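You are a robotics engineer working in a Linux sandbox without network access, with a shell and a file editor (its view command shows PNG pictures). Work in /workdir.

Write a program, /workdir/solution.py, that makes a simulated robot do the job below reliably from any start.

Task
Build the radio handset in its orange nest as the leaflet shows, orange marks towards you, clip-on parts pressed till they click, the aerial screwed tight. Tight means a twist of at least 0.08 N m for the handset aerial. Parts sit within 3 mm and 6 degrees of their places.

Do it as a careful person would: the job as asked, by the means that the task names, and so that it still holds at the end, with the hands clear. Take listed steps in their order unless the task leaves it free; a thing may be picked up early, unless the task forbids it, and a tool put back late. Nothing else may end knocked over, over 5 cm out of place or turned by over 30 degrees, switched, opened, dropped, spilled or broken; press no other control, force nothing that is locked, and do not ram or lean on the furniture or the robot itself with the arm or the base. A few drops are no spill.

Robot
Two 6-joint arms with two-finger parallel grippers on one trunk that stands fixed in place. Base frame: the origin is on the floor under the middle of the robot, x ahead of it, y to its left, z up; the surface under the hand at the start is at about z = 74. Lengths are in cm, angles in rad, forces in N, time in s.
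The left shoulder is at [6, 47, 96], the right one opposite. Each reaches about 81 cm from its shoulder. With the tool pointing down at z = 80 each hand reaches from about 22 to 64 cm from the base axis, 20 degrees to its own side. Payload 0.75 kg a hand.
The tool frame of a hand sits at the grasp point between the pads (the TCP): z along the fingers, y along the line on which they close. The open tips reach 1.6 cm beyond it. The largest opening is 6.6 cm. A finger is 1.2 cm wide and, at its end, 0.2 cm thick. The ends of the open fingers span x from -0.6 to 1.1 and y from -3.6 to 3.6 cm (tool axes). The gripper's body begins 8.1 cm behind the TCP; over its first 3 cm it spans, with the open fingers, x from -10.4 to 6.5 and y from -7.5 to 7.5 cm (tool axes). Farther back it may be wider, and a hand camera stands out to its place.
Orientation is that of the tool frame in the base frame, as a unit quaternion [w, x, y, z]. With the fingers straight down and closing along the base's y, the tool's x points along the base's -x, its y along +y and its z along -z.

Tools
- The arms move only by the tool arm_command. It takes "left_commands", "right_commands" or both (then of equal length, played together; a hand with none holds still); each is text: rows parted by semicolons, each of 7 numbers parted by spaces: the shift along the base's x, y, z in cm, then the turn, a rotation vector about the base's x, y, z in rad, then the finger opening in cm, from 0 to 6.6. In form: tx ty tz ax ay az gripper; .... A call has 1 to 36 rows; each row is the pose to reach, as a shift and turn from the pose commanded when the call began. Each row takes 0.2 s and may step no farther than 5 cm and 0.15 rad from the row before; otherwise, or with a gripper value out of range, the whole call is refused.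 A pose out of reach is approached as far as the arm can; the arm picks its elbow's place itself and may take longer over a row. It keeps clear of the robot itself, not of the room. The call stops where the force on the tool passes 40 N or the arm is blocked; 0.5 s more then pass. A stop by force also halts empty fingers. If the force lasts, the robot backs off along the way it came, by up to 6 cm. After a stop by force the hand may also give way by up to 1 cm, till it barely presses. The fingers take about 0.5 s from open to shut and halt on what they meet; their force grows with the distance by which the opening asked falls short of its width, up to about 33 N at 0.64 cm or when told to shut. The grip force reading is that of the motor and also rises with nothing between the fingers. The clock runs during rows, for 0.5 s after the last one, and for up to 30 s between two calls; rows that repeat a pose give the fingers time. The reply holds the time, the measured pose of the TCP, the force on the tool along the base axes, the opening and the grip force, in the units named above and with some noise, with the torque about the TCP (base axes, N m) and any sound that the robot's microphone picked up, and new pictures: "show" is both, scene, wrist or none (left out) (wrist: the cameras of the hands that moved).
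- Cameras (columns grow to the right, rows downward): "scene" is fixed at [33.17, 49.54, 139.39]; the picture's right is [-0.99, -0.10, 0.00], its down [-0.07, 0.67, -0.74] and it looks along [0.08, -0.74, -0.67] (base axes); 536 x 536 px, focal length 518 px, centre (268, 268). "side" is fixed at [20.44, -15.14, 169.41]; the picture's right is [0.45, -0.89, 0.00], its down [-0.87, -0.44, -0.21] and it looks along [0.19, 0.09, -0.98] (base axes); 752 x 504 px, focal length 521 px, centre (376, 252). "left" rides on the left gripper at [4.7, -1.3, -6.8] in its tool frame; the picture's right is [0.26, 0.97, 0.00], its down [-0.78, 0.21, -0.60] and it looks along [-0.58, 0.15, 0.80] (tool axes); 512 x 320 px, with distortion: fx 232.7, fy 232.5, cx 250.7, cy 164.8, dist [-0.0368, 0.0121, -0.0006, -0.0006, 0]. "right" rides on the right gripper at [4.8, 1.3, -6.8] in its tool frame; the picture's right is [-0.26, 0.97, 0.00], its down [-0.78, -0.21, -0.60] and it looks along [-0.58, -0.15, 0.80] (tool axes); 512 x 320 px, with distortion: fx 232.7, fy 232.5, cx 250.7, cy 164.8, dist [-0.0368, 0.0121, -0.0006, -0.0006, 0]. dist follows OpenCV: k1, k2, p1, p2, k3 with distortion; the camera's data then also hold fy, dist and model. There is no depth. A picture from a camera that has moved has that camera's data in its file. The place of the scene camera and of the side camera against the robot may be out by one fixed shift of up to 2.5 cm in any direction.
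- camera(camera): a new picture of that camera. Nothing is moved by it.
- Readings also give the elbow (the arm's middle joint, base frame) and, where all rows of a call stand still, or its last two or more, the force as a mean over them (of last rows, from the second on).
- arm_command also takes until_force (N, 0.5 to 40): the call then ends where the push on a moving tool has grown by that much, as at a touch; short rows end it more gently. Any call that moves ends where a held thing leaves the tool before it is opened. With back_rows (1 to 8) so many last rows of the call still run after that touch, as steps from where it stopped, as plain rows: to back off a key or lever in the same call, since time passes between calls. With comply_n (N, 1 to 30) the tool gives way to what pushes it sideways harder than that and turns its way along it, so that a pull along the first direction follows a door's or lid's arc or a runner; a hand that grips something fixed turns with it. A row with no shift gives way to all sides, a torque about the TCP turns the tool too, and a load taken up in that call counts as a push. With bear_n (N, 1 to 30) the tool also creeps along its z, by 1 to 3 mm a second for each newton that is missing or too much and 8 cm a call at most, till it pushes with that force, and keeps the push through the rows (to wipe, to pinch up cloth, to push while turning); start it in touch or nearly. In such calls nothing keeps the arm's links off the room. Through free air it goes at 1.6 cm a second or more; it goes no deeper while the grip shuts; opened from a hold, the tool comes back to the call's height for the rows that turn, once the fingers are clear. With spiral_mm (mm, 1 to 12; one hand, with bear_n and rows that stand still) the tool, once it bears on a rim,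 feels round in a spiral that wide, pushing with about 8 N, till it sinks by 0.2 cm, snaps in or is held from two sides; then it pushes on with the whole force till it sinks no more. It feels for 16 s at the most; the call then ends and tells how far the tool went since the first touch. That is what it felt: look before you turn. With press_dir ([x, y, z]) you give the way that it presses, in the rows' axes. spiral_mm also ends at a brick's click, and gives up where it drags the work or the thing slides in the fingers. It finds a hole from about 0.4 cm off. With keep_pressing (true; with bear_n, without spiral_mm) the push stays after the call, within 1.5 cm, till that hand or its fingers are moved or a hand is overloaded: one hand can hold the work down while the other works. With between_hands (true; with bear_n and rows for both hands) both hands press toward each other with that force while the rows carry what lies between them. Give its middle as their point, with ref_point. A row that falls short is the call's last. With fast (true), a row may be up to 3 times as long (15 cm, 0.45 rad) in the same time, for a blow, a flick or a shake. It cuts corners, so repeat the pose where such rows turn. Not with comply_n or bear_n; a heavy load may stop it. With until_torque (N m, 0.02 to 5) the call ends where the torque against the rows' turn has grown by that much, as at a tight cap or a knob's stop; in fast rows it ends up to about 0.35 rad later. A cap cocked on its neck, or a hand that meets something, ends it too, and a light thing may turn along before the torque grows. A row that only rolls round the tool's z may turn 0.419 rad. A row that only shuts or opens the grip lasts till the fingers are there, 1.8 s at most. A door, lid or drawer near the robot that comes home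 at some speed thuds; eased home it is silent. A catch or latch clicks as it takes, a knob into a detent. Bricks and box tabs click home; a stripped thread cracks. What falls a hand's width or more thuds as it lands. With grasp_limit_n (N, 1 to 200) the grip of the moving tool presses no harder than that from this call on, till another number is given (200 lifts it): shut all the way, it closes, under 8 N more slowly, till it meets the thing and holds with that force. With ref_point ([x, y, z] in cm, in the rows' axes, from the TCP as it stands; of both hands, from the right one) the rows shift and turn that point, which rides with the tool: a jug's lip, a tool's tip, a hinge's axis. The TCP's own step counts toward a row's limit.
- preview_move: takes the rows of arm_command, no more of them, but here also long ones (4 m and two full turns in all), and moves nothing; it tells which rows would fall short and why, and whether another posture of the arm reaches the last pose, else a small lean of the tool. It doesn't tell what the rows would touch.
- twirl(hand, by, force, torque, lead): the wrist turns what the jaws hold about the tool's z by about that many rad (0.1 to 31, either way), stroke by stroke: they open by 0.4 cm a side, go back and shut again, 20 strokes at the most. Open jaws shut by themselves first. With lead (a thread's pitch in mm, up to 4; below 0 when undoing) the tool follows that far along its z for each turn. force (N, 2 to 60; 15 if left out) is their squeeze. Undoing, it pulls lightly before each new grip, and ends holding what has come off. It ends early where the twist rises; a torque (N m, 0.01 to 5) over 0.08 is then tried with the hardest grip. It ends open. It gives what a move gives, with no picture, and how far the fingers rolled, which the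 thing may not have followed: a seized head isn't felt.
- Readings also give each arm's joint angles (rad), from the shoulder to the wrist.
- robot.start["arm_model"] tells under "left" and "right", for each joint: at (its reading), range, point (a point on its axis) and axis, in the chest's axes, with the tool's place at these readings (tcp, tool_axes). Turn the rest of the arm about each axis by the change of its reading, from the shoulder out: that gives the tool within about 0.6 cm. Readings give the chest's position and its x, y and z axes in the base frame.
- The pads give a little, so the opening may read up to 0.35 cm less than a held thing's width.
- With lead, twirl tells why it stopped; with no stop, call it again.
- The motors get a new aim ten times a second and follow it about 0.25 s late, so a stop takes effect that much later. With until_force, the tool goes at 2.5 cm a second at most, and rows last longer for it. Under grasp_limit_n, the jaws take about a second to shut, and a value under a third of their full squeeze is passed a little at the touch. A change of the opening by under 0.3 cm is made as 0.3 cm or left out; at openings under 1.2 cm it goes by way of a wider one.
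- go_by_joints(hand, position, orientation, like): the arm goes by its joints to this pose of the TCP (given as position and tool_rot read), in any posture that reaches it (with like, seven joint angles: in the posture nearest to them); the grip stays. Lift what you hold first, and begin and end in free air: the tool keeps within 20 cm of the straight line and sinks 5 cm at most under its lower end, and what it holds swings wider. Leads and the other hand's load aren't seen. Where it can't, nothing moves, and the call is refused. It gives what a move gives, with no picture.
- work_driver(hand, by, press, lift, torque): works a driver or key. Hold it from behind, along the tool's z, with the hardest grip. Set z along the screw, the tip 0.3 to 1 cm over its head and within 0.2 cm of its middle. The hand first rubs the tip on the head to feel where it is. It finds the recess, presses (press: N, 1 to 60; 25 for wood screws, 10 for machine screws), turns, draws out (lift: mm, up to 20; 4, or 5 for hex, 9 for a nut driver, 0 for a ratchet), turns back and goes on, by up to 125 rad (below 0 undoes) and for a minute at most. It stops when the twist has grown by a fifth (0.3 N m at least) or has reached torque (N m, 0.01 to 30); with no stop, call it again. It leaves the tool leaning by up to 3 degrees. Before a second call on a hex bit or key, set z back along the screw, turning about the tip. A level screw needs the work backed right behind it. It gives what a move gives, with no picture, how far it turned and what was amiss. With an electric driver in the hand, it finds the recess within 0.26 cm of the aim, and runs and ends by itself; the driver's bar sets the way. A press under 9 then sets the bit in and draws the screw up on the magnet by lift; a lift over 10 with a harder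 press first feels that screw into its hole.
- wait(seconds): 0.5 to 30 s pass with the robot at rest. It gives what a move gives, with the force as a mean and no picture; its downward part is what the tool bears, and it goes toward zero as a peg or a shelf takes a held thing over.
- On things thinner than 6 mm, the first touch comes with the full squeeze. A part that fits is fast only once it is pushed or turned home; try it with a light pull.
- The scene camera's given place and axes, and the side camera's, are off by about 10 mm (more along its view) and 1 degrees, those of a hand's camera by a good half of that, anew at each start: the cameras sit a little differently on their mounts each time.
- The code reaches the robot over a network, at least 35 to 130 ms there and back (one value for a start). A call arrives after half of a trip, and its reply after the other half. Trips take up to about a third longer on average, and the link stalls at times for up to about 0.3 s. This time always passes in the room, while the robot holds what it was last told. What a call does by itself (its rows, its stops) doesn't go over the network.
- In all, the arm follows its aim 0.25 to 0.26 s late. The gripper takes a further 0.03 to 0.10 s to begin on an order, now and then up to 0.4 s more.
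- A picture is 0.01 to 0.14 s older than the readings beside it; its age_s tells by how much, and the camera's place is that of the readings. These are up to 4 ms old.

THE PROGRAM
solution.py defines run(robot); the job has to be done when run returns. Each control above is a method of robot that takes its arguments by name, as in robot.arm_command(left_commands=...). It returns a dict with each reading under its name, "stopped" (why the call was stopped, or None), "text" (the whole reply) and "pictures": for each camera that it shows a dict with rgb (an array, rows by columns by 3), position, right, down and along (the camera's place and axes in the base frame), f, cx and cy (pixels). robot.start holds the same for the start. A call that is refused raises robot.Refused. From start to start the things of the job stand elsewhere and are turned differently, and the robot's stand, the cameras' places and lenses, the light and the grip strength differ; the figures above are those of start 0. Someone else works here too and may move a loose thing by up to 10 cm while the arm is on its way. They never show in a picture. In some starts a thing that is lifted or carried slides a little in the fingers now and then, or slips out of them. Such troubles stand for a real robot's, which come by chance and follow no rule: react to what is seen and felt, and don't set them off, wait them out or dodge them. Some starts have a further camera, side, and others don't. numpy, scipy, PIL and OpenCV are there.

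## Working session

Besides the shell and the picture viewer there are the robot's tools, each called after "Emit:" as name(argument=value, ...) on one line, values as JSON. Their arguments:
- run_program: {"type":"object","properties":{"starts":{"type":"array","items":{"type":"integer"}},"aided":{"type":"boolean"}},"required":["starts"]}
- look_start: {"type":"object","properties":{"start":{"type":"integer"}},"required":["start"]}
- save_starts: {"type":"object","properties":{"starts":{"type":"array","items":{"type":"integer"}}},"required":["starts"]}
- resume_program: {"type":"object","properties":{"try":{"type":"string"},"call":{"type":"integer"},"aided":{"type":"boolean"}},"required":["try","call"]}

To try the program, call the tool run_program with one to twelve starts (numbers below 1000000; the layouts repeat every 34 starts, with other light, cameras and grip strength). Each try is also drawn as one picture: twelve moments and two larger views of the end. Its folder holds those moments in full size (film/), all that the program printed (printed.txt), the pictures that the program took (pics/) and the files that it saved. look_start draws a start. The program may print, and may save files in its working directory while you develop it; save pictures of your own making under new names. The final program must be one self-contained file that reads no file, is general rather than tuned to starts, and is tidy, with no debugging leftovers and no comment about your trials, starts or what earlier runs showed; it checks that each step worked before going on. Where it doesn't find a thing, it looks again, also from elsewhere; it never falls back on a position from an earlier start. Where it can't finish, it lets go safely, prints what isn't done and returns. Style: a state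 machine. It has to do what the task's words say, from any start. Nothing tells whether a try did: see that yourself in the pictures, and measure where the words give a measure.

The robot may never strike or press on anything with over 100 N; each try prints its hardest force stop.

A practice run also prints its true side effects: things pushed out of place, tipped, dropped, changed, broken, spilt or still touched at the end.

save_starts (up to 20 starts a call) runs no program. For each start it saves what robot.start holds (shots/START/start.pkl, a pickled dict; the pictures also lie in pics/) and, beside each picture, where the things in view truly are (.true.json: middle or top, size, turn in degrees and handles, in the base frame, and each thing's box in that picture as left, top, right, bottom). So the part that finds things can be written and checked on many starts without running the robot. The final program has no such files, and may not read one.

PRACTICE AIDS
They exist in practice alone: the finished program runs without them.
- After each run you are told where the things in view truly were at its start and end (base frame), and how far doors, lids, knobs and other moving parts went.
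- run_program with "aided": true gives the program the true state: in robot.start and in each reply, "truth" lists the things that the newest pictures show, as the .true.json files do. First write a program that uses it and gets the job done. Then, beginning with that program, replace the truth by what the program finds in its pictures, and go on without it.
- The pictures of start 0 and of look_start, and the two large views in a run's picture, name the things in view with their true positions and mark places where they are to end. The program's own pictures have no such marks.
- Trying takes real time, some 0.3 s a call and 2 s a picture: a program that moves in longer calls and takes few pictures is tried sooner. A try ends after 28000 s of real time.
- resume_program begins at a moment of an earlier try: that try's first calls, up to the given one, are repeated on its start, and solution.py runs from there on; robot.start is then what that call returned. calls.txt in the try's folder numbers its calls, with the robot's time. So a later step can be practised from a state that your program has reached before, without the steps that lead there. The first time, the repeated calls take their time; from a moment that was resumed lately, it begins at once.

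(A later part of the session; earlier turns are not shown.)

```bash
cd /workdir; cat src/50_plan.py src/55_motion.py
```

```text
# ---------------------------------------------------------------- planning grasps

PLAY, SEAT_PLAY, STANDOFF = 0.5, 0.3, 3.8
SKEWS = np.radians([0, -12, 12, -25, 25, -35, 35, -45, 45])
# For fingertips, fingers and body: the margin kept sideways, and the least and an ample height over things.
CLEARANCES = ((0.06, 0.1, 0.3), (0.35, 0.3, 1.0), (0.9, 0.6, 4.0))


@dataclass
class Grasp:
    """The tool's pose in a part's axes, the width between the pads, and what speaks against it."""
    pose: np.ndarray
    width: float
    hold: Hold
    cost: float


@cache
def grasps_of(part):
    """Ways to hold a part; most of those that its symmetry makes of them are left out."""
    grasps = []
    for hold in part.holds:
        spans, found = np.array(hold.spans), []
        width, middle = np.ptp(spans[hold.axis]), spans.mean(axis=1)
        spans[hold.axis] = middle[hold.axis]
        face = lattice(*spans, 0.1)
        area = np.prod(np.delete(np.ptp(spans, axis=1), hold.axis)) / len(face)
        sides, arc = ((1, -1), 360 / part.symmetry) if hold.axis == 2 or part.symmetry == 1 else ((1,), 360)
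        for side, angle, point, depth in product(sides, np.radians(np.arange(0, arc, 7.5)), hold.points, (-0.2, 0.0, 0.2, 0.45, 0.8)):
            across = side * np.eye(3)[hold.axis]
            forward = turn(angle * across) @ np.eye(3)[hold.axis - 1]
            rotation = np.c_[np.cross(across, forward), across, forward]
            pose = frame(rotation, point - rotation @ [PAD_X, 0, TIP - depth])
            x, _, z = apply(inverse(pose), face).T
            covered = area * ((z < TIP) & (z > 0) & (np.abs(x - PAD_X) < 0.5 + 0.25 * (TIP - z))).sum()
            if covered > 0.22:
                cost = hold.cost + 0.5 / covered + 0.12 * (point[0] - part.shape.centre[0]) ** 2
                found += [Grasp(spun(pose, yaw, middle), width, hold, cost) for yaw in hold.yaws]
        gripper = placed(np.array([grasp.pose for grasp in found]), np.vstack(gripper_points(width + 0.1, width + 2 * PLAY)))
        grasps += [grasp for grasp, touches in zip(found, part.shape.holds(gripper, grow=0.02).any(axis=1)) if not touches]
    return grasps


class Relief:
    """How high things stand over the table. Round the bench, leaflets and other kits are taken to rise, except up to where a part lies."""

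    CELL, CORNER, CELLS = 0.125, np.array([12.0, -62.0]), np.array([640, 992])

    def __init__(self, nest, things, clearings):
        self.nest, self.level = nest, nest[2]
        self.xs, self.ys = ((self.CORNER[k] + self.CELL * np.arange(self.CELLS[k])).astype(np.float32) for k in (0, 1))
        x, y = self.xs[:, None] - np.float32(nest[0]), self.ys - np.float32(nest[1])
        ground = np.maximum(np.clip(2 * (x - 15), 0, 27), np.clip(np.abs(y) - 34.5, 0, 9))
        for place, radius in clearings:
            if place[0] + radius > nest[0] + 15 or abs(place[1] - nest[1]) + radius > 34.5:
                away = np.hypot(np.maximum(0, self.xs[:, None] - np.float32(place[0])), self.ys - np.float32(place[1]))
                ground = np.minimum(ground, 2 * np.maximum(0, away - np.float32(radius)))
        self.heights, self.grown = ground + np.float32(self.level), {}
        for shape, pose in things:
            for corners in shape.corners:
                corners = apply(pose, corners)
                cells = self.cells(corners)
                low, high = cells.min(axis=0), cells.max(axis=0) + 1
                window = self.heights[low[0]:high[0], low[1]:high[1]]
                outline = cv2.convexHull((cells - low)[:, ::-1].astype(np.int32))
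                np.maximum(window, cv2.fillConvexPoly(np.zeros_like(window), outline, float(corners[:, 2].max())), out=window)

    def cells(self, points):
        return np.clip(((points[..., :2] - self.CORNER) / self.CELL).astype(int), 0, self.CELLS - 1)

    def height(self, points, margin):
        """How high the highest thing within the margin of each point stands."""
        if margin not in self.grown:
            size = 2 * int(np.ceil(margin / self.CELL)) + 1
            self.grown[margin] = cv2.dilate(self.heights, cv2.getStructuringElement(cv2.MORPH_ELLIPSE, (size, size)))
        cells = self.cells(points)
        return self.grown[margin][cells[..., 0], cells[..., 1]]

    def headroom(self, poses, points, margin):
        """For each pose, the least height of the points over all that lies within the margin of them."""
        points = placed(poses, points)
        return (points[..., 2] - self.height(points, margin)).min(axis=1)

    def crowding(self, tools, width, opening, slack=1.0, standoff=0.0):
        """What speaks against tool poses for want of room, also so far before them; without bound where there is none."""
        cost = np.zeros(len(tools))
        for points, (margin, least, ample) in zip(gripper_points(round(width, 1), round(opening, 1)), CLEARANCES):
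            left = np.isfinite(cost)
            room = self.headroom(tools[left], points, margin * slack)
            if ample > 1 and standoff:
                room = np.minimum(room, self.headroom(tools[left] @ shift(z=-standoff), points, margin * slack))
            cost[left] += np.where(room > least * slack, 3 * np.maximum(0, 1 - room / ample) ** 2, np.inf)
        return cost

    @cached_property
    def space(self):
        """How far each place on the bench is from its edge and from the nearest thing."""
        free = (self.heights < self.level + 0.1) & (self.xs[:, None] > self.nest[0] - 20.5) & (self.ys > self.nest[1] - 28)
        return self.CELL * cv2.distanceTransform(free.astype(np.uint8), cv2.DIST_L2, 5)


@dataclass
class Rating:
    """For a part at a pose, and for each hand and grasp: the cost of holding it so, the tool's pose and its opening."""
    pose: np.ndarray
    costs: np.ndarray
    tools: np.ndarray
    openings: np.ndarray


@dataclass
class Move:
    """One hand takes a part up with the tool at reach (the part's axes), and to the target with the tool at drop."""
    side: str
    grasp: Grasp
    reach: np.ndarray
    opening: float
    target: np.ndarray
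    drop: np.ndarray
    cost: float


class Planner:
    """Finds the cheapest chain of grasps that takes a part to its seat, by way of free places on the table if need be."""

    REGRASP = 7.0
    # Where parts are best laid down, and where else: x from the nest, y from the robot.
    HOMES = (((-13, 0), (-13, 16), (-13, -16)), ((-2, 22), (-2, -20), (-13, 28), (-13, -26)))

    def __init__(self, part, hands, slack=1.0, grasps=None):
        self.part, self.hands, self.slack, self.grasps = part, hands, slack, grasps or grasps_of(part)
        self.poses = np.array([grasp.pose for grasp in self.grasps])
        self.widths = np.array([grasp.width for grasp in self.grasps])
        self.costs = np.array([grasp.cost for grasp in self.grasps])
        self.firm = np.array([grasp.hold.firm for grasp in self.grasps])

    def rate(self, pose, relief, seat=False, skews=(0.0,)):
        """With skews, the fingers may also meet the part askew and turn it as they close."""
        turns = self.part.turns()
        tools = (pose @ turns)[:, None] @ self.poses
        pads = tools[..., :3, :3] @ [PAD_X, 0, TIP - 0.5] + tools[..., :3, 3]
        tools = np.concatenate([frame(turn(skew * Z)) @ tools for skew in skews])
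        tools[..., :3, 3] = np.tile(pads, (len(skews), 1, 1)) - tools[..., :3, :3] @ [PAD_X, 0, TIP - 0.5]
        skew = np.abs(np.repeat(skews, len(turns)))[:, None] + 0 * self.widths
        spans = self.widths / np.cos(skew) + 1.6 * np.tan(skew)
        possible = (np.abs(tools[..., 2, 1]) < 0.15) & (tools[..., 2, 2] < -0.5) & (spans < WIDEST - 0.6)
        possible &= self.firm | (not seat)
        openings = np.minimum(spans + 2 * (SEAT_PLAY if seat else PLAY * (0.5 + 0.5 * self.slack)), WIDEST)
        these = tools[possible]
        tilt = np.arcsin(these[:, 2, 0])
        joints, cost = map(np.array, zip(*(hand.postures(these, 6 if seat else 2) for hand in self.hands)))
        if self.part.caught:
            cost += 3 * np.abs(tilt) / np.maximum(np.sin(joints[..., 4]), 0.1)
        cost += np.where(tilt < 0, 4.0 if seat else 2.5, 2.0) * tilt ** 2 + 12 * skew[possible]
        for tool in self.part.mishaps:
            near = np.linalg.norm((these - tool)[:, :3, 3], axis=1) < 5
            cost += 3 * near * (np.einsum('nij,ij->n', these[:, :3, :3], tool[:3, :3]) > 2.93)
        sizes = np.c_[np.broadcast_to(self.widths, possible.shape)[possible], openings[possible]]
        for size in np.unique(sizes, axis=0):
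            left = (sizes == size).all(axis=1) & np.isfinite(cost).any(axis=0)
            cost[:, left] += relief.crowding(these[left], *size, self.slack, 0 if seat else STANDOFF)
        costs = np.full((len(cost), *possible.shape), np.inf)
        costs[:, possible] = cost
        if self.part.caught:
            costs = sum(np.minimum(np.roll(costs, k, axis=1), np.inf if abs(k) < 2 else 15) for k in range(-3, 4)) / 7
        best = costs.argmin(axis=1), np.arange(len(self.grasps))
        return Rating(pose, costs.min(axis=1), tools[best], openings[best])

    def rate_askew(self, pose, relief):
        rating = self.rate(pose, relief, skews=SKEWS[:5])
        return rating if (rating.costs + self.costs).min() < 14 else self.rate(pose, relief, skews=SKEWS)

    def ease(self, pose, relief):
        """The least cost of taking the part up from this pose."""
        return (self.rate_askew(pose, relief).costs + self.costs).min()

    def stops(self, relief, homes, rests, height=0.0):
        """Ratings of the poses in which the part could be laid down, on the free places nearest to some homes."""
        part, poses = self.part, []
        places = relief.nest + lattice((-19, 12), (-26, 32), (0, 0), 1.0)
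        block = part.shape.block(1.5)
        ways = [np.hypot(places[:, 0] - max(relief.nest[0] + x, 31), places[:, 1] - y) for x, y in homes]
        for rest in rests:
            for yaw in np.radians(range(0, 360 // part.symmetry if abs(rest[2, 2]) > 0.99 else 360, 15)):
                pose = part.resting(turn(yaw * Z) @ rest, height * Z)
                footprint = np.unique(apply(pose, block).round(1) * [1, 1, 0], axis=0)
                room = relief.space[tuple(relief.cells(places[:, None] + footprint).T)].min(axis=0)
                cost = np.where(room > 0.8, 4 * np.maximum(0, 2.8 - room), np.inf)
                cost += 10 * np.maximum(0, 28.5 - places[:, 0] - footprint[:, 0].min())
                poses += [shift(*places[k]) @ pose for k in {(cost + way).argmin() for way in ways} if np.isfinite(cost[k])]
        return [self.rate(pose, relief) for pose in poses]

    def link(self, source, target):
        costs = source.costs + target.costs + self.costs
        hand, index = best = np.unravel_index(costs.argmin(), costs.shape)
        return Move(self.hands[hand].side, self.grasps[index], inverse(source.pose) @ source.tools[best], source.openings[best],
                    target.pose, target.tools[best], costs[best])

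    def chain(self, source, relief, seat, later=None):
        """The moves, or none where there is no way; given a later relief, the part is to wait on the table till then."""
        last = self.rate(seat, later or relief, seat=True)
        chains = [] if later else [[self.link(self.rate(source, relief), last)]]
        if chains and chains[0][0].cost < self.REGRASP + 4:
            return chains[0]
        first = self.rate_askew(source, relief)
        if not np.isfinite(first.costs.min() + last.costs.min()):
            return []
        stops = []
        for homes in self.HOMES:
            stops += self.stops(relief, homes, self.part.rests[:2])
            heads, tails = [self.link(first, stop) for stop in stops], [self.link(stop, last) for stop in stops]
            chains += zip(heads, tails)
            if min(map(self.price, chains), default=np.inf) > 2 * self.REGRASP + 8:
                cheapest = [np.argsort([move.cost for move in moves])[:40] for moves in (heads, tails)]
                chains += [(heads[a], self.link(stops[a], stops[b]), tails[b]) for a, b in product(*cheapest)]
            if min(map(self.price, chains), default=np.inf) < first.costs.min() + last.costs.min() + 2 * self.REGRASP + 8:
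                break
        best = min(chains, key=self.price, default=[])
        return list(best) if np.isfinite(self.price(best)) else []

    def price(self, chain):
        return sum(move.cost for move in chain) + self.REGRASP * (len(chain) - 1) if chain else np.inf
# ---------------------------------------------------------------- moving a hand


class HandView(View):
    """A picture from a hand's camera."""

    def __init__(self, picture, hand, width):
        super().__init__(picture)
        self.hand, self.joints, self.width = hand, hand.arm.joints, width
        block_fingers(self, hand.calibration.mount, self.width)

    @property
    def pose(self):
        return self.hand.calibration.tool(self.joints) @ self.hand.calibration.mount

    def sees(self, body):
        """The body's pose in the camera's axes, as far as it is known."""
        return inverse(self.pose) @ body.pose


def line(start, goal, count):
    step = np.r_[rotvec(goal[:3, :3] @ start[:3, :3].T), (goal - start)[:3, 3]]
    return [frame(turn(k * step[:3]) @ start[:3, :3], start[:3, 3] + k * step[3:]) for k in np.linspace(0, 1, count)]


class Hand:
    """An arm with its gripper and camera, moved in true poses."""

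    FAST, SLOW, TURN = 4.2, 0.5, 0.135

    def __init__(self, robot, side, belief):
        self.robot, self.side, self.belief = robot, side, belief
        self.arm = Arm(robot, side)
        view = View(robot.start['pictures'][side])
        mount, _ = find_mount(view, inverse(self.arm.linkage.tool(self.arm.joints)) @ view.told, self.arm.width)
        self.calibration = Calibration(self.arm.linkage, mount)
        belief.reset(self.calibration, np.diag(Calibration.SPREADS ** 2))
        self.load, self.held_width, self.load_shares = None, 0.0, []
        self.parking = frame(turn(-0.6 * SIDES[side] * Z) @ DOWN, (30, 43 * SIDES[side], 101))

    @property
    def pose(self):
        return self.calibration.tool(self.arm.joints)

    def joints_for(self, tool):
        return np.clip(self.calibration.joints_for(tool), LOWEST - 0.05, HIGHEST + 0.05)

    def postures(self, tools, stiffness=2):
        """The readings at many tool poses and what speaks against each; stiffness weighs a stretched elbow."""
        joints = self.calibration.joints_for(tools, self.arm.joints)
        cost = strain(joints) + stiffness * np.maximum(0, 1.15 - joints[:, 2]) ** 2
        near = np.isfinite(cost) & (tools[:, 0, 3] < TRUNK[0] + 24)
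        cost[near] += np.where(self.meets_trunk(joints[near]), np.inf, 0)
        return joints, cost

    def meets_trunk(self, joints):
        """Whether the gripper comes too near the trunk, there or at its standoff."""
        balls = placed(self.arm.linkage.tool(joints), np.vstack([BALLS[:, :3], BALLS[:, :3] - STANDOFF * Z]))
        return (np.linalg.norm(np.maximum(0, balls[..., ::2] - TRUNK), axis=-1) < np.tile(BALLS[:, 3], 2) + 1.3).any(axis=1)

    def joints_along(self, tools):
        path = np.unwrap([self.calibration.joints_for(tool) for tool in tools], axis=0)
        return np.clip(path, LOWEST - 0.05, HIGHEST + 0.05)

    def run(self, path, stride, opening=None, look=False):
        """Goes along a dense path of joint angles, easing in and out, at most stride a row."""
        tools = [self.arm.linkage.tool(joints) for joints in path]
        steps = np.array([gap(a, b) for a, b in zip(tools, tools[1:])]).reshape(-1, 2, 3)
        lengths = np.maximum((np.linalg.norm(steps, axis=2) / [self.TURN, stride]).max(axis=1),
                             np.abs(np.diff(path, axis=0)).max(axis=1) / 0.16)
        marks = np.r_[0, np.cumsum(lengths)]
        speeds, ramp = np.ones(1), 1.5 + stride / 2
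        while speeds.sum() < marks[-1] or speeds.max() * ramp > len(speeds) + 1:
            counts = np.arange(1, len(speeds) + 2)
            speeds = np.minimum(1, np.minimum(counts, counts[::-1]) / ramp)
        places = np.cumsum(speeds) * marks[-1] / speeds.sum()
        rows = np.array([np.interp(places, marks, angles) for angles in np.transpose(path)]).T
        if look:
            self.arm.follow([*rows, rows[-1]], opening, show='wrist')
        else:
            self.arm.follow(rows, opening)
        if self.load and not self.holding:
            raise Setback(f'the {self.load.name} has left the fingers')
        return self.view(self.arm.reply) if look else None

    @property
    def holding(self):
        return self.load is not None and self.arm.width > max(0.5 * self.held_width, self.held_width - 0.9)

    @property
    def wedged(self):
        """Whether the fingers have been forced apart, as by a wall that has got between one of them and the load."""
        return self.load is not None and self.arm.width > self.held_width + 0.035

    def may_have_slid(self, amount):
        pads = apply(inverse(self.load.local), [PAD_X, 0, 1])
        self.belief.loosen(self.load, amount ** 2 * spreads(self.load.local, np.eye(3), (0.015, 0.035, 0.015), (0.15, 0.03, 0.12), pads))

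    def view(self, reply):
        self.belief.drift(self.calibration, self.arm.joints)
        return HandView(reply['pictures'][self.side], self, self.arm.width)

    def swing(self, joints, look=False):
        """Goes straight by the joints; for free air only."""
        self.arm.bias /= 2
        return self.run(np.linspace(self.arm.joints, joints, 20), self.FAST, look=look)

    def glide(self, goal, stride=2.0, opening=None, look=False):
        """Goes in a straight line."""
        return self.run(self.joints_along(line(self.pose, goal, 8)), stride, opening, look)

    def points(self, opening=None):
        """Points on the gripper and its load, in the tool's axes."""
        groups = list(gripper_points(*np.sort([self.arm.width, opening or self.arm.width]).round(1)))
        return np.vstack(groups + ([apply(self.load.local, self.load.shape.table[::5, :3])] if self.load else []))

    def travel(self, goal, relief, opening=None, look=False):
        """Goes up, over all things and down to the goal."""
        start, points = self.pose, self.points(opening)
        for rise in (0, 1.5, 3, 5, 7, 9, 12, 15):
            top = max(start[2, 3], goal[2, 3]) + rise
            up, down = (self.joints_along(line(pose, raised(pose, top - pose[2, 3]), 6)) for pose in (start, goal))
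            over = np.linspace(up[-1], down[-1], 30)
            tools = np.array([self.calibration.tool(joints) for joints in over])
            if relief.headroom(tools, points, 1.5).min() > 1.5 and not self.meets_trunk(over[1:-1]).any():
                break
        self.arm.bias /= 2
        return self.run(np.vstack([up, over, down[::-1]]), self.FAST, opening, look)

    def miss(self, goal, point=(PAD_X, 0, TIP)):
        """How far a point of the tool is from where the goal wants it."""
        return apply(self.pose, point) - apply(goal, point)

    def learn(self, goal):
        """Makes up, from now on, for some of what the arm has missed a goal in free air by."""
        self.arm.bias = self.arm.bias + 0.4 * (self.arm.joints - self.joints_for(goal))

    def settle(self, goal, tolerance, point=(PAD_X, 0, TIP), tries=5):
        for _ in range(tries):
            miss = self.miss(goal, point)
            if np.linalg.norm(miss * [1, 1, 0.5]) < tolerance:
                break
            self.arm.follow([self.joints_for(goal)])
            self.learn(goal)

    def land(self, goal, height):
        """Comes straight down on the goal from this height over it."""
        above = raised(goal, height)
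        lift = raised(self.pose, above[2, 3] - self.pose[2, 3])
        way = [lift] * 2 if lift[2, 3] > self.pose[2, 3] + 0.3 else []
        way += [above] * 2 + [raised(goal, height * share) for share in (0.6, 0.3, 0.1, 0)]
        self.arm.follow(self.joints_along(way))

    def press(self, point, force, sideways=0 * X):
        """Pushes a point of the tool down, and perhaps sideways, with about these forces."""
        arm, joints = self.arm, self.arm.joints
        point = apply(arm.linkage.tool(joints), point)
        lean = np.clip(np.linalg.pinv(arm.linkage.jacobian(joints, point))[:, 3:] @ sideways / 0.03, -1, 1)
        aim = arm.aim_for(joints, lean) + arm.give(joints, sideways - force * Z, point)
        arm.send([arm.aim + (aim - arm.aim) * share for share in (0.5, 1, 1)])

    def orbit(self, pose, axis, start, end, force=0 * Z):
        """The aims that take the tool round an upright axis, from one turn of the pose to another, pushing with a force."""
        angles = np.linspace(start, end, int(abs(end - start) / 0.13) + 2)
        path = self.joints_along([spun(pose, angle, axis) for angle in angles])
        return [self.arm.aim_for(joints, 0.6 * np.clip((joints - before) / 0.002, -1, 1)) + self.arm.give(joints, force)
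                for before, joints in zip(path, path[1:])]

    def touching(self, place, relief):
        """How best to set the shut fingers on a place: the cost, the tool's pose, and the point of it that touches."""
        tools = np.array([frame(turn(yaw * Z) @ turn(tilt * Y) @ DOWN) for yaw in np.radians(np.arange(0, 360, 15))
                          for tilt in np.radians(np.arange(-40, 41, 8))])
        tips = np.outer(-0.45 * np.sign(tools[:, 2, 0]), X) + [PAD_X, 0, TIP]
        tools[:, :3, 3] = place - np.einsum('nij,nj->ni', tools[:, :3, :3], tips)
        joints, cost = self.postures(tools, 6)
        cost += 3 * tools[:, 2, 0] ** 2 + 0.3 * np.abs(joints - self.arm.joints).max(axis=1) + relief.crowding(tools, 0, 0, 1.3)
        return cost.min(), tools[cost.argmin()], tips[cost.argmin()]

    def blank(self, width):
        """A view that only tells what the fingers hide when they are so far apart."""
        return HandView(self.robot.start['pictures'][self.side], self, width)

    def grip(self, opening, squeeze=FULL_SQUEEZE):
        self.arm.send([self.arm.aim], opening, grasp_limit_n=squeeze)

    def aimed(self, eyes, targets, azimuths):
        """The tool poses from which the camera sees the targets just beyond the fingertips, with these azimuths upwards."""
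        along = unit(np.subtract(targets, eyes))
        right = unit(np.cross(along, spins(2, azimuths)[..., 0]))
        return frame(np.stack([right, np.cross(along, right), along], -1) @ turn(-0.2 * X), eyes) @ inverse(self.calibration.mount)

    def viewpoints(self, targets, distance, relief):
        """Tool poses that can be taken to see one of the targets from this far, and what speaks against each."""
        compass = np.arange(8) * np.pi / 4
        ways = [Z] + [unit(Z + lean * turn(bearing * Z) @ X) for lean in (0.35, 0.85) for bearing in compass]
        targets, ways, azimuths = map(np.array, zip(*product(targets, ways, compass)))
        tools = self.aimed(targets + distance * ways, targets, azimuths)
        joints, costs = self.postures(tools, 1)
        keep = (costs < 4) & (tools[:, 2, 2] < -0.5)
        keep[keep] = relief.headroom(tools[keep], np.vstack(gripper_points(WIDEST, WIDEST))[::2], 2.0) > 2.0
        return tools[keep], costs[keep] + 0.25 * np.abs(joints[keep] - self.arm.joints).max(axis=1)
```

```bash
cd /workdir; cat src/60_scene.py src/65_find.py
```

```text
# ---------------------------------------------------------------- keeping track of things

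TABLE = 74.0


def spreads(pose, axes, turns, shifts, about=(0, 0, 0)):
    return np.linalg.inv(firmness(pose, axes, turns, shifts, about))


def silhouette(view, shape, pose):
    return cv2.convexHull(np.round(view.project(apply(pose, shape.hull))).astype(np.int32))


def pixel_doubt(view, shape, pose, cov):
    """By how many pixels the shape's corners may be out."""
    corners = shape.hull[::1 + len(shape.hull) // 8]
    seen = apply(pose, corners)
    moves = [view.project(apply(nudge(pose, 0.01 * step), corners)) - view.project(seen) for step in np.linalg.cholesky(cov).T]
    return 100 * np.sqrt(np.square(moves).sum(axis=(0, 2)).mean() / 2)


class Scene:
    """The nest and the parts, as the hands' cameras have shown them."""

    def __init__(self, belief):
        self.belief = belief
        self.nest, self.parts = Body('nest', nest_shape(), 2, (UPRIGHT,)), kit()
        self.nest.fitted = True
        self.named = {body.name: body for body in (self.nest, *self.parts)}

    @property
    def level(self):
        return self.nest.pose[2, 3] if self.nest.known else TABLE

    def others(self, view, body):
        return [other for other in self.named.values()
                if other is not body and other.known and other.carrier in (None, self.nest, view.hand)]

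    def screens(self, view, body, pose):
        """The things that may hide some of a body at this pose in the camera's axes."""
        x, y, w, h = cv2.boundingRect(silhouette(view, body.shape, pose))
        found = []
        for other in self.others(view, body):
            place = view.sees(other)
            a, b, c, d = cv2.boundingRect(silhouette(view, other.shape, place))
            if apply(place, other.shape.hull)[:, 2].min() > 0.5 and a < x + w and x < a + c and b < y + h and y < b + d:
                found.append((other.shape, place))
        return found

    def fit_near(self, view, body, pose, cov, screens):
        """The best match near a pose that is known this well."""
        firm, doubt = np.linalg.inv(cov), pixel_doubt(view, body.shape, pose, cov)
        starts = [pose]
        if doubt > 1.5:
            centre = apply(pose, body.shape.centre)
            along = centre @ pose[:3, :3]
            scale = np.sqrt(along @ cov[3:, 3:] @ along) / (centre @ centre)
            vague = scale * np.ptp(silhouette(view, body.shape, pose), axis=0).max() > 3
            starts += [slide_search(view, body.shape, shift(*(k * scale * centre)) @ pose, 3 * doubt + 2, screens)[1]
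                       for k in ((-1.4, 0, 1.4) if vague else (0,))]
        reaches = (10, 7, 5, 3, 2, 1.5, 1.5)[np.searchsorted([-8, -5, -1.5], -doubt):]
        return max((refine(view, body.shape, start, pose, firm, screens, reaches) for start in starts), key=lambda m: m.count)

    def match(self, view, body):
        """The best match where a body is thought to be; None if too little of it shows."""
        pose = view.sees(body)
        if apply(pose, body.shape.centre)[2] < 3:
            return None
        screens = self.screens(view, body, pose)
        if len(visible_edges(view, body.shape, pose, screens).index) < 16:
            return None
        return self.fit_near(view, body, pose, self.belief.spread(view, body), screens)

    def loosen(self, view, body, amount):
        """Allows for the body to have moved: in the fingers, on the table or, if it is fixed, as the arm's play makes it seem."""
        if body.carrier is view.hand:
            view.hand.may_have_slid(amount)
        elif body.fitted:
            self.belief.loosen(view.hand.calibration, np.diag(np.r_[[0] * 12, amount * Calibration.PLAY, [0] * 6] ** 2))
        else:
            cov = spreads(body.pose, np.eye(3), (0.002, 0.002, 0.04), (0.13, 0.13, 0.02), body.shape.centre)
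            self.belief.loosen(body, amount ** 2 * cov)

    def match_freely(self, view, body, match):
        """A clearly better match that is found by doubting what is known, or else this one."""
        known = self.belief.cov.copy()
        self.loosen(view, body, 3.0)
        freer = self.match(view, body)
        if freer.share > max(body.clear_share + 0.04, match.share + 0.15) and freer.count > 18:
            return freer
        self.belief.cov = known
        return match

    def take_in(self, view, only=None):
        """Learns from all that is near in a view, the fixed and the clearest first; gives the share of each thing's edges that showed."""
        near = [body for body in ([only] if only else self.others(view, None))
                if np.ptp(body.shape.hull, axis=0).max() > 0.065 * np.linalg.norm(body.middle - view.pose[:3, 3])]
        for body in near:
            if body.carrier is self.nest and not body.fitted:
                self.loosen(view, body, 0.2)
        matches = {body: match for body in near if (match := self.match(view, body))}
        order = sorted(matches, key=lambda body: -(1 + 2 * body.fitted) * matches[body].count * matches[body].share ** 2)
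        anchored = False
        for body in order:
            match = matches[body] if body is order[0] or body.carrier is view.hand else self.match(view, body)
            if match and match.share < body.clear_share and not (body.faint or body.fitted and anchored):
                match = self.match_freely(view, body, match)
            if not match:
                continue
            matches[body] = match
            if match.share > (0.4 if body.carrier is view.hand else body.clear_share):
                self.belief.absorb(view, body, match)
                anchored |= body.fitted
            elif match.share > 0.4 and not body.fitted:
                body.correct(gap(view.sees(body), match.pose))
        return {body: matches[body].share for body in order}

    def put(self, part, carrier, pose, cov):
        part.carrier, part.local = carrier, inverse(carrier.pose) @ pose
        self.belief.reset(part, cov)

    def lay(self, part, pose, place=0.3, yaw=0.08):
        """The part rests on the table at about this pose."""
        up = pose[2, :3]
        rotation = aligning(pose[:3, :3] @ (np.sign(up) * (np.abs(up) == np.abs(up).max())), Z) @ pose[:3, :3]
        pose = part.resting(rotation, apply(pose, part.shape.centre) * [1, 1, 0] + self.level * Z)
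        self.put(part, self.nest, pose, spreads(pose, np.eye(3), (0.005, 0.005, yaw), (place, place, 0.05), part.shape.centre))

    def lose(self, part):
        if part.known:
            part.last_seen = part.middle
        part.carrier = part.local = None
        part.fitted = part.sure = part.doubted = part.caught = False
        part.ends_alike, part.turned = part.name == 'crystal', 0.0

    def seat_of(self, part):
        """Where the part belongs, by where its host is."""
        host = self.named[part.host]
        if host is self.nest or not host.fitted:
            return self.nest.pose @ part.seat
        level = host.nearest(host.local, np.eye(4))
        return self.nest.pose @ shift(*(level[:3, 3] - host.seat[:3, 3])) @ spun(part.seat, heading(level), host.seat[:3, 3])

    @property
    def deck(self):
        """The height of the handset's top face over the table."""
        tops = (('cover', COVER_TOP), ('board', BOARD_TOP), ('case', CASE_FLOOR))
        return next((self.named[name].seat[2, 3] + top for name, top in tops if self.named[name].fitted), NEST_TOP)

    @property
    def exposed(self):
        """The fitted parts that show from above."""
        lid = max((k for k, part in enumerate(self.parts) if part.fitted and part.name in ('board', 'cover')), default=0)
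        return [part for k, part in enumerate(self.parts) if part.fitted and (k >= lid or part.name == 'button')]

    def offset(self, part):
        """By how much the part is turned and shifted from its seat."""
        return gap(part.nearest(self.seat_of(part), part.pose), part.pose)

    def relief(self, without=(), fitted=()):
        """All things but some and those in a hand, with some taken to be at their seats already."""
        lying = [body for body in self.named.values() if body.known and body.carrier in (None, self.nest)]
        things = [(body.shape, self.seat_of(body) if body in fitted else body.pose) for body in lying if body not in without]
        places = [(part.middle if part.known else part.last_seen, part) for part in self.parts]
        return Relief(self.nest.pose[:3, 3], things, [(place, np.ptp(part.shape.hull, axis=0)[:2].max() / 2 + 2)
                                                      for place, part in places if place is not None])
# ---------------------------------------------------------------- finding things

# What gives a thing away from above: its paint, the height and half width of the spot, and the spot's place on it.
TELLS = {'nest': ('orange', NEST_TOP, 4.4, (0, 0, NEST_TOP)), 'cover': ('dark', COVER_TOP, 1.0, (STICK_X, 0, COVER_TOP)),
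         'case': ('dark', 0.8, 3.2, (0, 0, 0.8)), 'board': ('green', 1.2, 2.8, (0, 0, BOARD_TOP)),
         'battery': ('orange', 1.2, 1.6, (-0.2, 0, 0.85)), 'blue stick': ('blue', 1.5, 1.0, (0, 0, 0.6)),
         'yellow stick': ('yellow', 1.5, 1.0, (0, 0, 0.6)), 'aerial': ('dark', 1.2, 1.0, (0, 0, 1.1)),
         'blue cap': ('blue', 0.8, 0.9, (0, 0, 0.7)), 'yellow cap': ('yellow', 0.8, 0.9, (0, 0, 0.7)),
         'button': ('green', 0.7, 0.8, (0, 0, 1.2)), 'lens': ('red', 0.7, 0.6, (0, 0, 0.65)),
         'crystal': ('edgy', 0.6, 0.7, (0, 0, 0.7))}


def detail(seen):
    """How much a picture tells of points at these places in the camera's axes."""
    return np.minimum(25 / np.linalg.norm(seen, axis=-1), 1.6) ** 4


@dataclass
class Sighting:
    """A pose at which a thing may be, how much speaks for it (0 to 1), and how much less for any other."""
    pose: np.ndarray
    merit: float = 0.0
    lead: float = 0.0


class Finder:
    """Searches pictures for things, on a chart of the table."""

    CELL = 0.25
    CHART = np.stack(np.meshgrid(np.arange(16, 80, CELL), np.arange(-50, 48, CELL), [0.0]), -1)[:, :, 0]

    def __init__(self, scene):
        self.scene = scene

    def region(self, centre=(46, 0), radius=60):
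        """The cells within a radius of a point, on the bench round the nest."""
        near = np.linalg.norm(self.CHART[..., :2] - centre[:2], axis=-1) < radius
        if self.scene.nest.known:
            x, y, _ = np.moveaxis(self.CHART - self.scene.nest.middle, -1, 0)
            near &= (x > -21) & (x < 24) & (y > -33) & (y < 35.5)
        return near

    def sharpness(self, view, height, obstacles, step=1):
        """The chart's pixels in a view, and how sharply it shows each cell; nil where one of the obstacles is in the way."""
        seen = apply(inverse(view.pose), self.CHART[::step, ::step] + (self.scene.level + height) * Z)
        pixels, taken = view.project(seen), np.zeros_like(view.blocked)
        for other in obstacles:
            if apply(view.sees(other), other.shape.hull)[:, 2].min() > 0.5:
                cv2.fillConvexPoly(taken, silhouette(view, other.shape, view.sees(other)), 1)
        free = view.shows(pixels) & (seen[..., 2] > 2) & (view.sample(pixels, cv2.dilate(taken, np.ones((7, 7)))) == 0)
        return pixels, (free * detail(seen)).astype(np.float32)

    def seeds(self, views, body, region, most, base=0.0):
        """Places that have the body's paint and about its size in all views that show them, and how well each stands out."""
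        paint, height, size, _ = TELLS[body.name]
        total = weight = 0
        for view in views:
            if paint == 'edgy':
                xx, _, yy = view.slopes[0]
                layer = np.minimum(np.sqrt(xx + yy) / 0.05, 1)[FARTHEST:-FARTHEST, FARTHEST:-FARTHEST] * view.paints[..., 0]
            else:
                layer = np.ascontiguousarray(view.paints[..., PAINTS.index(paint)])
            obstacles = [other for other in self.scene.others(view, body) if not (other.fitted and base > 0.4)]
            pixels, sharp = self.sharpness(view, base + height, obstacles)
            total, weight = total + sharp * view.sample(pixels, layer), weight + sharp
        inner, outer = (cv2.GaussianBlur(total / (weight + 0.05), (0, 0), k * size / self.CELL) for k in (0.7, 1.6))
        response = inner - 1.3 * outer
        if paint == 'edgy':
            response = inner - 0.8 * cv2.dilate(inner, cv2.circle(np.zeros((19, 19), np.uint8), (9, 9), 9, 1))
        peaks = (response >= cv2.dilate(response, np.ones((int(2 * size / self.CELL) | 1,) * 2))) & region
        peaks &= response > max(0.05, 0.3 * response[peaks].max(initial=0))
        order = np.argsort(-response[peaks])[:most]
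        return self.CHART[peaks][order] + (self.scene.level + base + height) * Z, response[peaks][order]

    def judge(self, view, body, pose, screens, place=0.25):
        """The best match of a thing that rests at about this pose in the camera's axes, and its merit by edges and paint."""
        cov = spreads(pose, view.pose[:3, :3].T, (0.025, 0.025, 0.1), (place, place, 0.2), body.shape.centre)
        if not self.scene.nest.known:
            cov += self.scene.belief.hand_spread(view, pose)
        match = self.scene.fit_near(view, body, pose, cov, screens)
        paint = paint_agreement(view, body.shape, match.pose, screens)
        right_way = (lettering(view, match.pose) if body.name == 'battery'
                     else bore(view, body.shape, match.pose) if body.symmetry == ROUND and body.joint == 'clip' else 0.0)
        return match, match.share * (0.8 if paint is None else 0.2 + 0.8 * paint) * (1 + 0.3 * min(right_way, 0))

    def scan(self, view, body, seed, base=0.0):
        """The best matches of a body that rests in any of its ways with its tell at about the seed."""
        _, _, size, spot = TELLS[body.name]
        scale, floor = view.focal[0] / np.linalg.norm(seed - view.pose[:3, 3]), (self.scene.level + base) * Z
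        back, tried = inverse(view.pose), []
        screens = self.scene.screens(view, body, back @ body.resting(np.eye(3), seed * [1, 1, 0] + floor))
        for rest in body.rests:
            radius = np.linalg.norm(((body.shape.hull - spot) @ rest.T)[:, :2], axis=1).max()
            turns = body.symmetry if abs(rest[2, 2]) > 0.9 else 1
            count = 1 if turns == ROUND else max(3, int(np.ceil(max(16, 1.3 * radius * scale) / turns)))
            for k in range(count):
                pose = body.resting(turn(2 * np.pi * k / count / turns * Z) @ rest, floor)
                pose = shift(*(seed - apply(pose, spot))[:2]) @ pose
                score, pose = slide_search(view, body.shape, back @ pose, 0.9 * size * scale + 3, screens)
                tried.append((score + 0.3 * (paint_agreement(view, body.shape, pose, screens) or 0), pose))
        tried.sort(key=lambda entry: -entry[0])
        poses = [pose for score, pose in tried[:4] if score > tried[0][0] - 0.15]
        return sorted((self.judge(view, body, pose, screens) for pose in poses), key=lambda entry: -entry[1])

    def clearest(self, views, body, pose):
        """The views that show a body at this pose, the clearest first, each with its weight and what stands in front."""
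        shown = []
        for view in views:
            seen = inverse(view.pose) @ pose
            corners = apply(seen, body.shape.hull)
            if corners[:, 2].min() > 2 and view.shows(view.project(corners)).any():
                screens = self.scene.screens(view, body, seen)
                free = view.shows(view.project(corners))
                for screen, place in screens:
                    free &= ~screen.hides(inverse(place)[:3, 3], apply(inverse(place), corners))
                weight = free.mean() ** 2 * (25 / max(np.linalg.norm(corners.mean(axis=0)), 15)) ** 3
                shown += [(weight, view, screens)] if weight > 0.05 else []
        return sorted(shown, key=lambda entry: -entry[0])

    def weigh(self, views, body, pose):
        """What the clearest views make of a body at about this pose."""
        shown = self.clearest(views, body, pose)[:4]
        judged = [(weight, view, *self.judge(view, body, inverse(view.pose) @ pose, screens, 0.35)) for weight, view, screens in shown]
        if not judged:
            return Sighting(pose)
        _, view, match, _ = max(judged, key=lambda entry: entry[0] * entry[3] ** 4)
        merit = sum(entry[0] * entry[3] for entry in judged) / (sum(entry[0] for entry in judged) + 0.05)
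        usual = abs(pose[2, 2] - body.rests[0][2, 2]) < 0.5
        return Sighting(view.pose @ match.pose, merit * (1.0 if usual else 0.9))

    def compare(self, views, body, poses):
        """The best of these poses and their half turns, with its lead over the others."""
        distinct = []
        for pose in poses:
            turned = pose @ body.about_middle(UPSIDE_DOWN) if body.symmetry == ROUND else spun(pose, np.pi, apply(pose, body.shape.centre))
            for pose in (pose, turned):
                if len(distinct) < 6 and not any(body.alike(pose, other) for other in distinct):
                    distinct.append(pose)
        best, *others = sorted((self.weigh(views, body, pose) for pose in distinct), key=lambda sighting: -sighting.merit)
        best.lead = best.merit - max((other.merit for other in others if not body.alike(other.pose, best.pose)), default=0)
        return best

    def find(self, views, part, region, base=0.0):
        """The likeliest pose of a part that lies within the region, on a surface this high."""
        best = Sighting(np.eye(4))
        for seed, response in zip(*self.seeds(views, part, region, 5, base)):
            trust = min(response / 0.45, 1.1) if part.faint else 1.0
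            if best.merit > 0.6 * trust:
                break
            upright = part.resting(np.eye(3), seed * [1, 1, 0] + (self.scene.level + base) * Z)
            found = [(merit, view.pose @ match.pose) for _, view, _ in self.clearest(views, part, upright)[:2]
                     for match, merit in self.scan(view, part, seed, base)[:3] if merit > 0.25]
            if found:
                sighting = self.compare(views, part, [pose for _, pose in sorted(found, key=lambda entry: -entry[0])])
                sighting.merit *= trust
                best = max(best, sighting, key=lambda sighting: sighting.merit)
        return best

    def lack(self, views, region):
        """Points on the bare parts of the region, and by how much the views fall short of showing each sharply."""
        points, lack = self.CHART[::8, ::8] + (self.scene.level + 0.4) * Z, region[::8, ::8] * 1.0
        for view in views:
            lack -= np.minimum(self.sharpness(view, 0.4, self.scene.others(view, None), 8)[1], 0.8)
        for body in self.scene.named.values():
            if body.known:
                lack[body.shape.holds(apply(inverse(body.pose), points), grow=1.2)] = 0
        return points[lack > 0], lack[lack > 0]

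    def find_nest(self, view):
        """Takes the nest from a view; tells whether it showed it."""
        nest, belief = self.scene.nest, self.scene.belief
        found = [entry for seed in self.seeds([view], nest, self.region(radius=32), 2)[0] for entry in self.scan(view, nest, seed)]
        match, merit = max(found, key=lambda entry: entry[1] * entry[0].count, default=(None, 0))
        if merit < 0.55 or match.count < 110:
            return False
        pose = view.pose @ match.pose
        yaw = wrapped(2 * heading(pose) + np.pi) / 2 - np.pi / 2
        nest.local = frame(turn(yaw * Z), [*pose[:2, 3], TABLE])
        belief.reset(nest, np.diag(np.square([1e-4, 1e-4, 0.15, 3, 3, 0.5])))
        pose = match.pose @ frame(turn(np.pi * round(wrapped(yaw - heading(pose)) / np.pi) * Z))
        belief.absorb(view, nest, refine(view, nest.shape, pose, view.sees(nest), np.linalg.inv(belief.spread(view, nest))))
        return True
```

```bash
cd /workdir; cat src/68_look.py src/75_order.py
```

```text
# ---------------------------------------------------------------- looking round


class Looker:
    """Moves the hands' cameras to where they see what is needed."""

    # Where the left camera stands to see the nest, and the bearing of the picture's top; the right one mirrors it.
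    NEST_VIEWS = (((-3, 5, 29), -np.pi / 2), ((0, 12, 26), 0.0), ((-16, 9, 25), np.pi))

    def __init__(self, robot):
        self.belief = Belief()
        self.scene = Scene(self.belief)
        self.finder = Finder(self.scene)
        self.hands = {side: Hand(robot, side, self.belief) for side in SIDES}
        self.parked, self.false_leads = set(), []
        self.last_view, self.last_share = None, 0.0

    def park(self, side):
        hand = self.hands[side]
        if side not in self.parked:
            if self.scene.nest.known:
                hand.travel(hand.parking, self.scene.relief())
            else:
                hand.swing(hand.joints_for(hand.parking))
            self.parked.add(side)

    def use(self, side):
        """One hand, with the other out of its way."""
        self.park('right' if side == 'left' else 'left')
        self.parked.discard(side)
        return self.hands[side]

    def see(self, view, body=None):
        """Takes a view in and notes the parts that are missing from it; gives the share of the body's edges that showed."""
        before = body and body.local  # DEV
        shares = self.scene.take_in(view)
        note('   see', ' '.join(f'{other.name}:{share:.2f}' for other, share in shares.items()), '|', gap(before, body.local).round(2) if body else '')
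        for part, share in shares.items():
            if share < 0.2 and not part.fitted and part.carrier is self.scene.nest:
                part.doubted = True
        if view.hand.load in shares:
            view.hand.load_shares.append(shares[view.hand.load])
        self.last_view, self.last_share = view, shares.get(body, 0.0)
        return self.last_share

    def calibrate(self, side):
        """Shows the nest to a hand's camera from several sides, seeking it first if need be; gives the views."""
        hand, nest, mirror = self.use(side), self.scene.nest, np.array([1, SIDES[side], 1])
        guesses, views, seen = cycle([(46, 0), (44, 12), (44, -12), (54, 0), (38, 0)]), [], 0
        for eye, azimuth in 3 * self.NEST_VIEWS:
            place = nest.pose[:3, 3] if nest.known else np.r_[next(guesses), TABLE]
            view = hand.swing(hand.joints_for(hand.aimed(place + mirror * eye, place, azimuth * SIDES[side])), look=True)
            views.append(view)
            seen += self.see(view, nest) > 0.58 if nest.known else self.finder.find_nest(view)
            if seen >= 2 and len(views) >= 3:
                return views
        raise Setback(f'the {side} camera does not find the nest')

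    def viewpoints(self, targets, distance):
        """Hands and tool poses for seeing one of the targets, their cameras' poses, and what speaks against each."""
        relief, sides, tools, cameras, costs = self.scene.relief(), [], [], [], []
        for side, hand in self.hands.items():
            poses, cost = hand.viewpoints(targets, distance, relief)
            sides += [side] * len(poses)
            tools.append(poses)
            cameras.append(poses @ hand.calibration.mount)
            costs.append(cost + 0.5 * (side in self.parked))
        return sides, np.vstack(tools), np.vstack(cameras), np.concatenate(costs)

    def view_from(self, side, tool):
        return self.use(side).travel(tool, self.scene.relief(), WIDEST, look=True)

    def look_over(self, region, distance, views, most=8):
        """The views, with as many new ones as it takes to show the region sharply."""
        points, lack = self.finder.lack(views, region)
        if not len(points):
            return views
        _, spaced = np.unique((points[:, :2] // 9).astype(int), axis=0, return_inverse=True)
        sides, tools, cameras, costs = self.viewpoints([points[spaced.ravel() == k].mean(axis=0) for k in np.unique(spaced)], distance)
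        costs[tools[:, 2, 3] < self.scene.level + 11.5 * (not self.scene.named['aerial'].known)] = np.inf
        gains = np.zeros((len(tools), len(points)))
        for side, hand in self.hands.items():
            blank, mine = hand.blank(WIDEST), np.array(sides) == side
            seen = placed(np.linalg.inv(cameras[mine]), points)
            gains[mine] = blank.shows(blank.project(seen), 12) * np.minimum(detail(seen), 0.8)
        chosen = []
        while len(chosen) < most and len(tools):
            worth = np.minimum(gains, lack) @ lack
            best = (worth / (4 + costs)).argmax()
            if worth[best] < (1.5 if chosen or views else 0):
                break
            chosen.append(best)
            lack = np.maximum(lack - gains[best], 0)
        views = list(views)
        for k in sorted(chosen, key=lambda k: (sides[k] in self.parked, sides[k], tools[k][0, 3])):
            views.append(self.view_from(sides[k], tools[k]))
            self.see(views[-1])
        return views

    def place(self, part, pose):
        """Takes a part to be where it has been sighted, on the table or on other things."""
        pose = part.nearest(pose, part.pose, by_looks=True) if part.known else pose
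        if apply(pose, part.shape.hull)[:, 2].min() < self.scene.level + 0.4:
            self.scene.lay(part, pose)
        else:
            self.scene.put(part, self.scene.nest, pose, spreads(pose, np.eye(3), 0.05, 0.25))

    def pick_out(self, views, parts, region, base=0.0):
        """Finds what it can of the parts in the views, the plainest first."""
        for part in sorted(parts, key=lambda part: list(TELLS).index(part.name)):
            left = region.copy()
            for _, place in filter(lambda lead: lead[0] is part, self.false_leads):
                left &= ~self.finder.region(place, 1.5)
            sighting = Sighting(np.eye(4)) if part.known else self.finder.find(views, part, left, base)
            if not part.known: note('   find', part.name, round(sighting.merit, 2), round(sighting.lead, 2), apply(sighting.pose, part.shape.centre).round(1))
            if sighting.merit > (0.3 if part.faint else 0.42):
                self.place(part, sighting.pose)

    def search_handset(self, part):
        """Looks for a part that may have been left at its seat, or have fallen on to the handset."""
        seat, views = self.scene.seat_of(part), []
        for _ in range(2):
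            views.append(self.close_look(self.scene.nest, raised(self.scene.nest.pose, self.scene.deck), views))
            self.see(views[-1])
        sighting = self.finder.compare(views, part, [raised(seat, height) for height in (0, part.entry)])
        note('   at seat', round(sighting.merit, 2))
        if sighting.merit > 0.55:
            self.place(part, sighting.pose)
        self.pick_out(views, [part], self.finder.region(self.scene.nest.middle, 8), self.scene.deck)

    def search(self, parts, attempt):
        """Looks for lost parts, first round where each was last seen, then over the whole bench."""
        views = []
        for part in parts:
            if part.last_seen is not None and not part.known:
                region = self.finder.region(part.last_seen, 10 + np.ptp(part.shape.hull, axis=0).max() / 2)
                for most in (1, 4):
                    if not part.known:
                        views = self.look_over(region, 22, views, most)
                        self.pick_out(views, [part], region)
                if not part.known and (attempt > 1 or np.linalg.norm((part.last_seen - self.scene.nest.middle)[:2]) < 12):
                    self.search_handset(part)
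        if not all(part.known for part in parts):
            views = self.look_over(self.finder.region(), (22, 19, 25)[attempt % 3], views, 14)
            self.pick_out(views, parts, self.finder.region())

    def close_look(self, part, pose, avoid):
        """A view of a part at this pose, from near by and from elsewhere than the views to avoid."""
        middle = apply(pose, part.shape.centre)
        for distance in 12.5 + 0.55 * np.ptp(part.shape.hull, axis=0).max() + np.array([0, 4, 9]):
            sides, tools, cameras, costs = self.viewpoints([middle], distance)
            if len(tools):
                break
        else:
            raise Setback(f'no camera gets near the {part.name}')
        ways = unit(cameras[:, :3, 3] - middle)
        lying = part.symmetry == ROUND and abs(pose[2, 2]) < 0.5
        costs += 4 * np.maximum(0, 0.6 - np.abs(ways @ pose[:3, 2])) if lying else 4 * np.abs(ways[:, 2] - 0.93)
        for view in avoid:
            costs += 3 * np.exp(8 * (ways @ unit(view.pose[:3, 3] - middle) - 1))
        sight = middle + ways[:, None] * np.linspace(1.5, 9, 12)[:, None]
        costs += 3 * (sight[..., 2] < self.scene.relief(without=[part]).height(sight, 0.6)).any(axis=1)
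        blanks = {side: hand.blank(WIDEST) for side, hand in self.hands.items()}
        corners = placed(np.linalg.inv(cameras) @ pose, part.shape.hull)
        costs += [4 * (1 - blanks[side].shows(blanks[side].project(seen), 8).mean()) for side, seen in zip(sides, corners)]
        return self.view_from(sides[costs.argmin()], tools[costs.argmin()])

    def inspect(self, part):
        """Makes sure, from near by, where and how a loose part lies; tells whether it is there."""
        pose, views = part.pose, []
        base = max(0.0, apply(pose, part.shape.hull)[:, 2].min() - self.scene.level)
        while len(views) < 3:
            views.append(self.close_look(part, pose, views))
            share = self.see(views[-1], part)
            sighting = self.finder.compare(views, part, [part.pose if share > 0.4 else pose])
            if sighting.merit < 0.6 or part.faint:
                found = self.finder.find(views, part, self.finder.region(part.middle, 3 + np.ptp(part.shape.hull, axis=0).max() / 2), base)
                sighting = self.finder.compare(views, part, [found.pose, sighting.pose]) if found.merit else sighting
            note('   inspect', part.name, round(share, 2), round(sighting.merit, 2), round(sighting.lead, 2), gap(pose, sighting.pose).round(2))
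            if sighting.merit > 0.45 and sighting.lead > 0.13 and len(views) > part.faint or sighting.merit < 0.2:
                break
        if sighting.merit < 0.4:
            return False
        if share < 0.58 or not part.alike(sighting.pose, part.pose):
            self.place(part, sighting.pose)
            self.scene.take_in(views[-1], part)
        part.sure, part.doubted, part.merit = True, False, sighting.merit
        return True
# ---------------------------------------------------------------- what to move next


class Foreman:
    """Chooses the next move: that of the part that is due, unless another has to be shifted first."""

    def __init__(self, scene, hands):
        self.scene, self.hands = scene, list(hands.values())
        self.outlooks = {}

    def loose(self):
        return [part for part in self.scene.parts if not part.fitted]

    def relief_for(self, part):
        """How things will stand when the part is due, but for the loose ones."""
        index = self.scene.parts.index(part)
        return self.scene.relief(without=self.scene.parts[index:], fitted=self.scene.parts[:index])

    def chain(self, part, slack):
        """The moves that take the due part to its seat, or any other there by way of a free place on the table."""
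        scene, later = self.scene, None if part is self.loose()[0] else self.relief_for(part)
        return Planner(part, self.hands, slack).chain(part.pose, scene.relief(without=[part]), scene.seat_of(part), later)

    def gets_shut_in(self, part):
        """Whether the part can be taken up now, but hardly once the handset has grown."""
        if np.linalg.norm(part.middle - self.scene.nest.middle) > 20:
            return False
        planner, (place, later) = Planner(part, self.hands), self.outlooks.get(part, (np.zeros(3), 0))
        if np.linalg.norm(place - part.middle) > 0.7:
            _, later = self.outlooks[part] = part.middle, planner.ease(part.pose, self.relief_for(part))
        return later > 12 and planner.ease(part.pose, self.scene.relief(without=self.loose())) < min(later - 6, 30)

    def in_the_way(self, part, slack):
        """The loose parts that make it hard to take this one up or to fit it, the worst first."""
        planner, seat = Planner(part, self.hands, slack), self.scene.seat_of(part)

        def hardship(*gone):
            relief = self.scene.relief(without=[part, *gone])
            return min(planner.ease(part.pose, relief), 50) + min(planner.rate(seat, relief, seat=True).costs.min(), 50)

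        def distance(other):
            points = apply(other.pose, other.shape.table[::8, :3])
            return min(np.linalg.norm(points - place, axis=1).min() for place in (part.middle, seat[:3, 3]))

        def gain(other):
            needed = hardship(*(set(near) - {other})) > best + 1
            return now - min(hardship(other), now - 1) + 0.5 * needed - 0.01 * distance(other)

        near = sorted((other for other in self.loose() if other is not part and other.known and distance(other) < 13), key=distance)
        now, best = hardship(), hardship(*near)
        if best > now - planner.REGRASP:
            return []
        return sorted(near, key=gain, reverse=True)

    def moves_for(self, part, spared):
        """The part and its moves, or one that is in its way and the moves of that; None if there is no way."""
        for slack in (1.0, 0.3, 0.05):
            chain = self.chain(part, slack)
            if not chain or sum(move.cost for move in chain) > 16:
                for other in self.in_the_way(part, slack)[:3]:
                    if other not in spared and (moves := self.chain(other, slack)):
                        return other, moves
            if chain:
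                return part, chain
        return None

    def next_moves(self, spared=()):
        """A part, and the moves that take it to its seat, if there is a way; the spared parts are not shifted before they are due."""
        due, *later = self.loose()
        if due.caught:
            planner = Planner(due, self.hands, 0.5)
            seat = planner.rate(due.pose, self.scene.relief(without=[due]), seat=True)
            return due, [move for move in [planner.link(seat, seat)] if np.isfinite(move.cost)]
        urgent = [part for part in later if part.known and part not in spared and self.gets_shut_in(part)]
        for part in (*urgent, due):
            if found := self.moves_for(part, spared):
                return found
        return due, []
```

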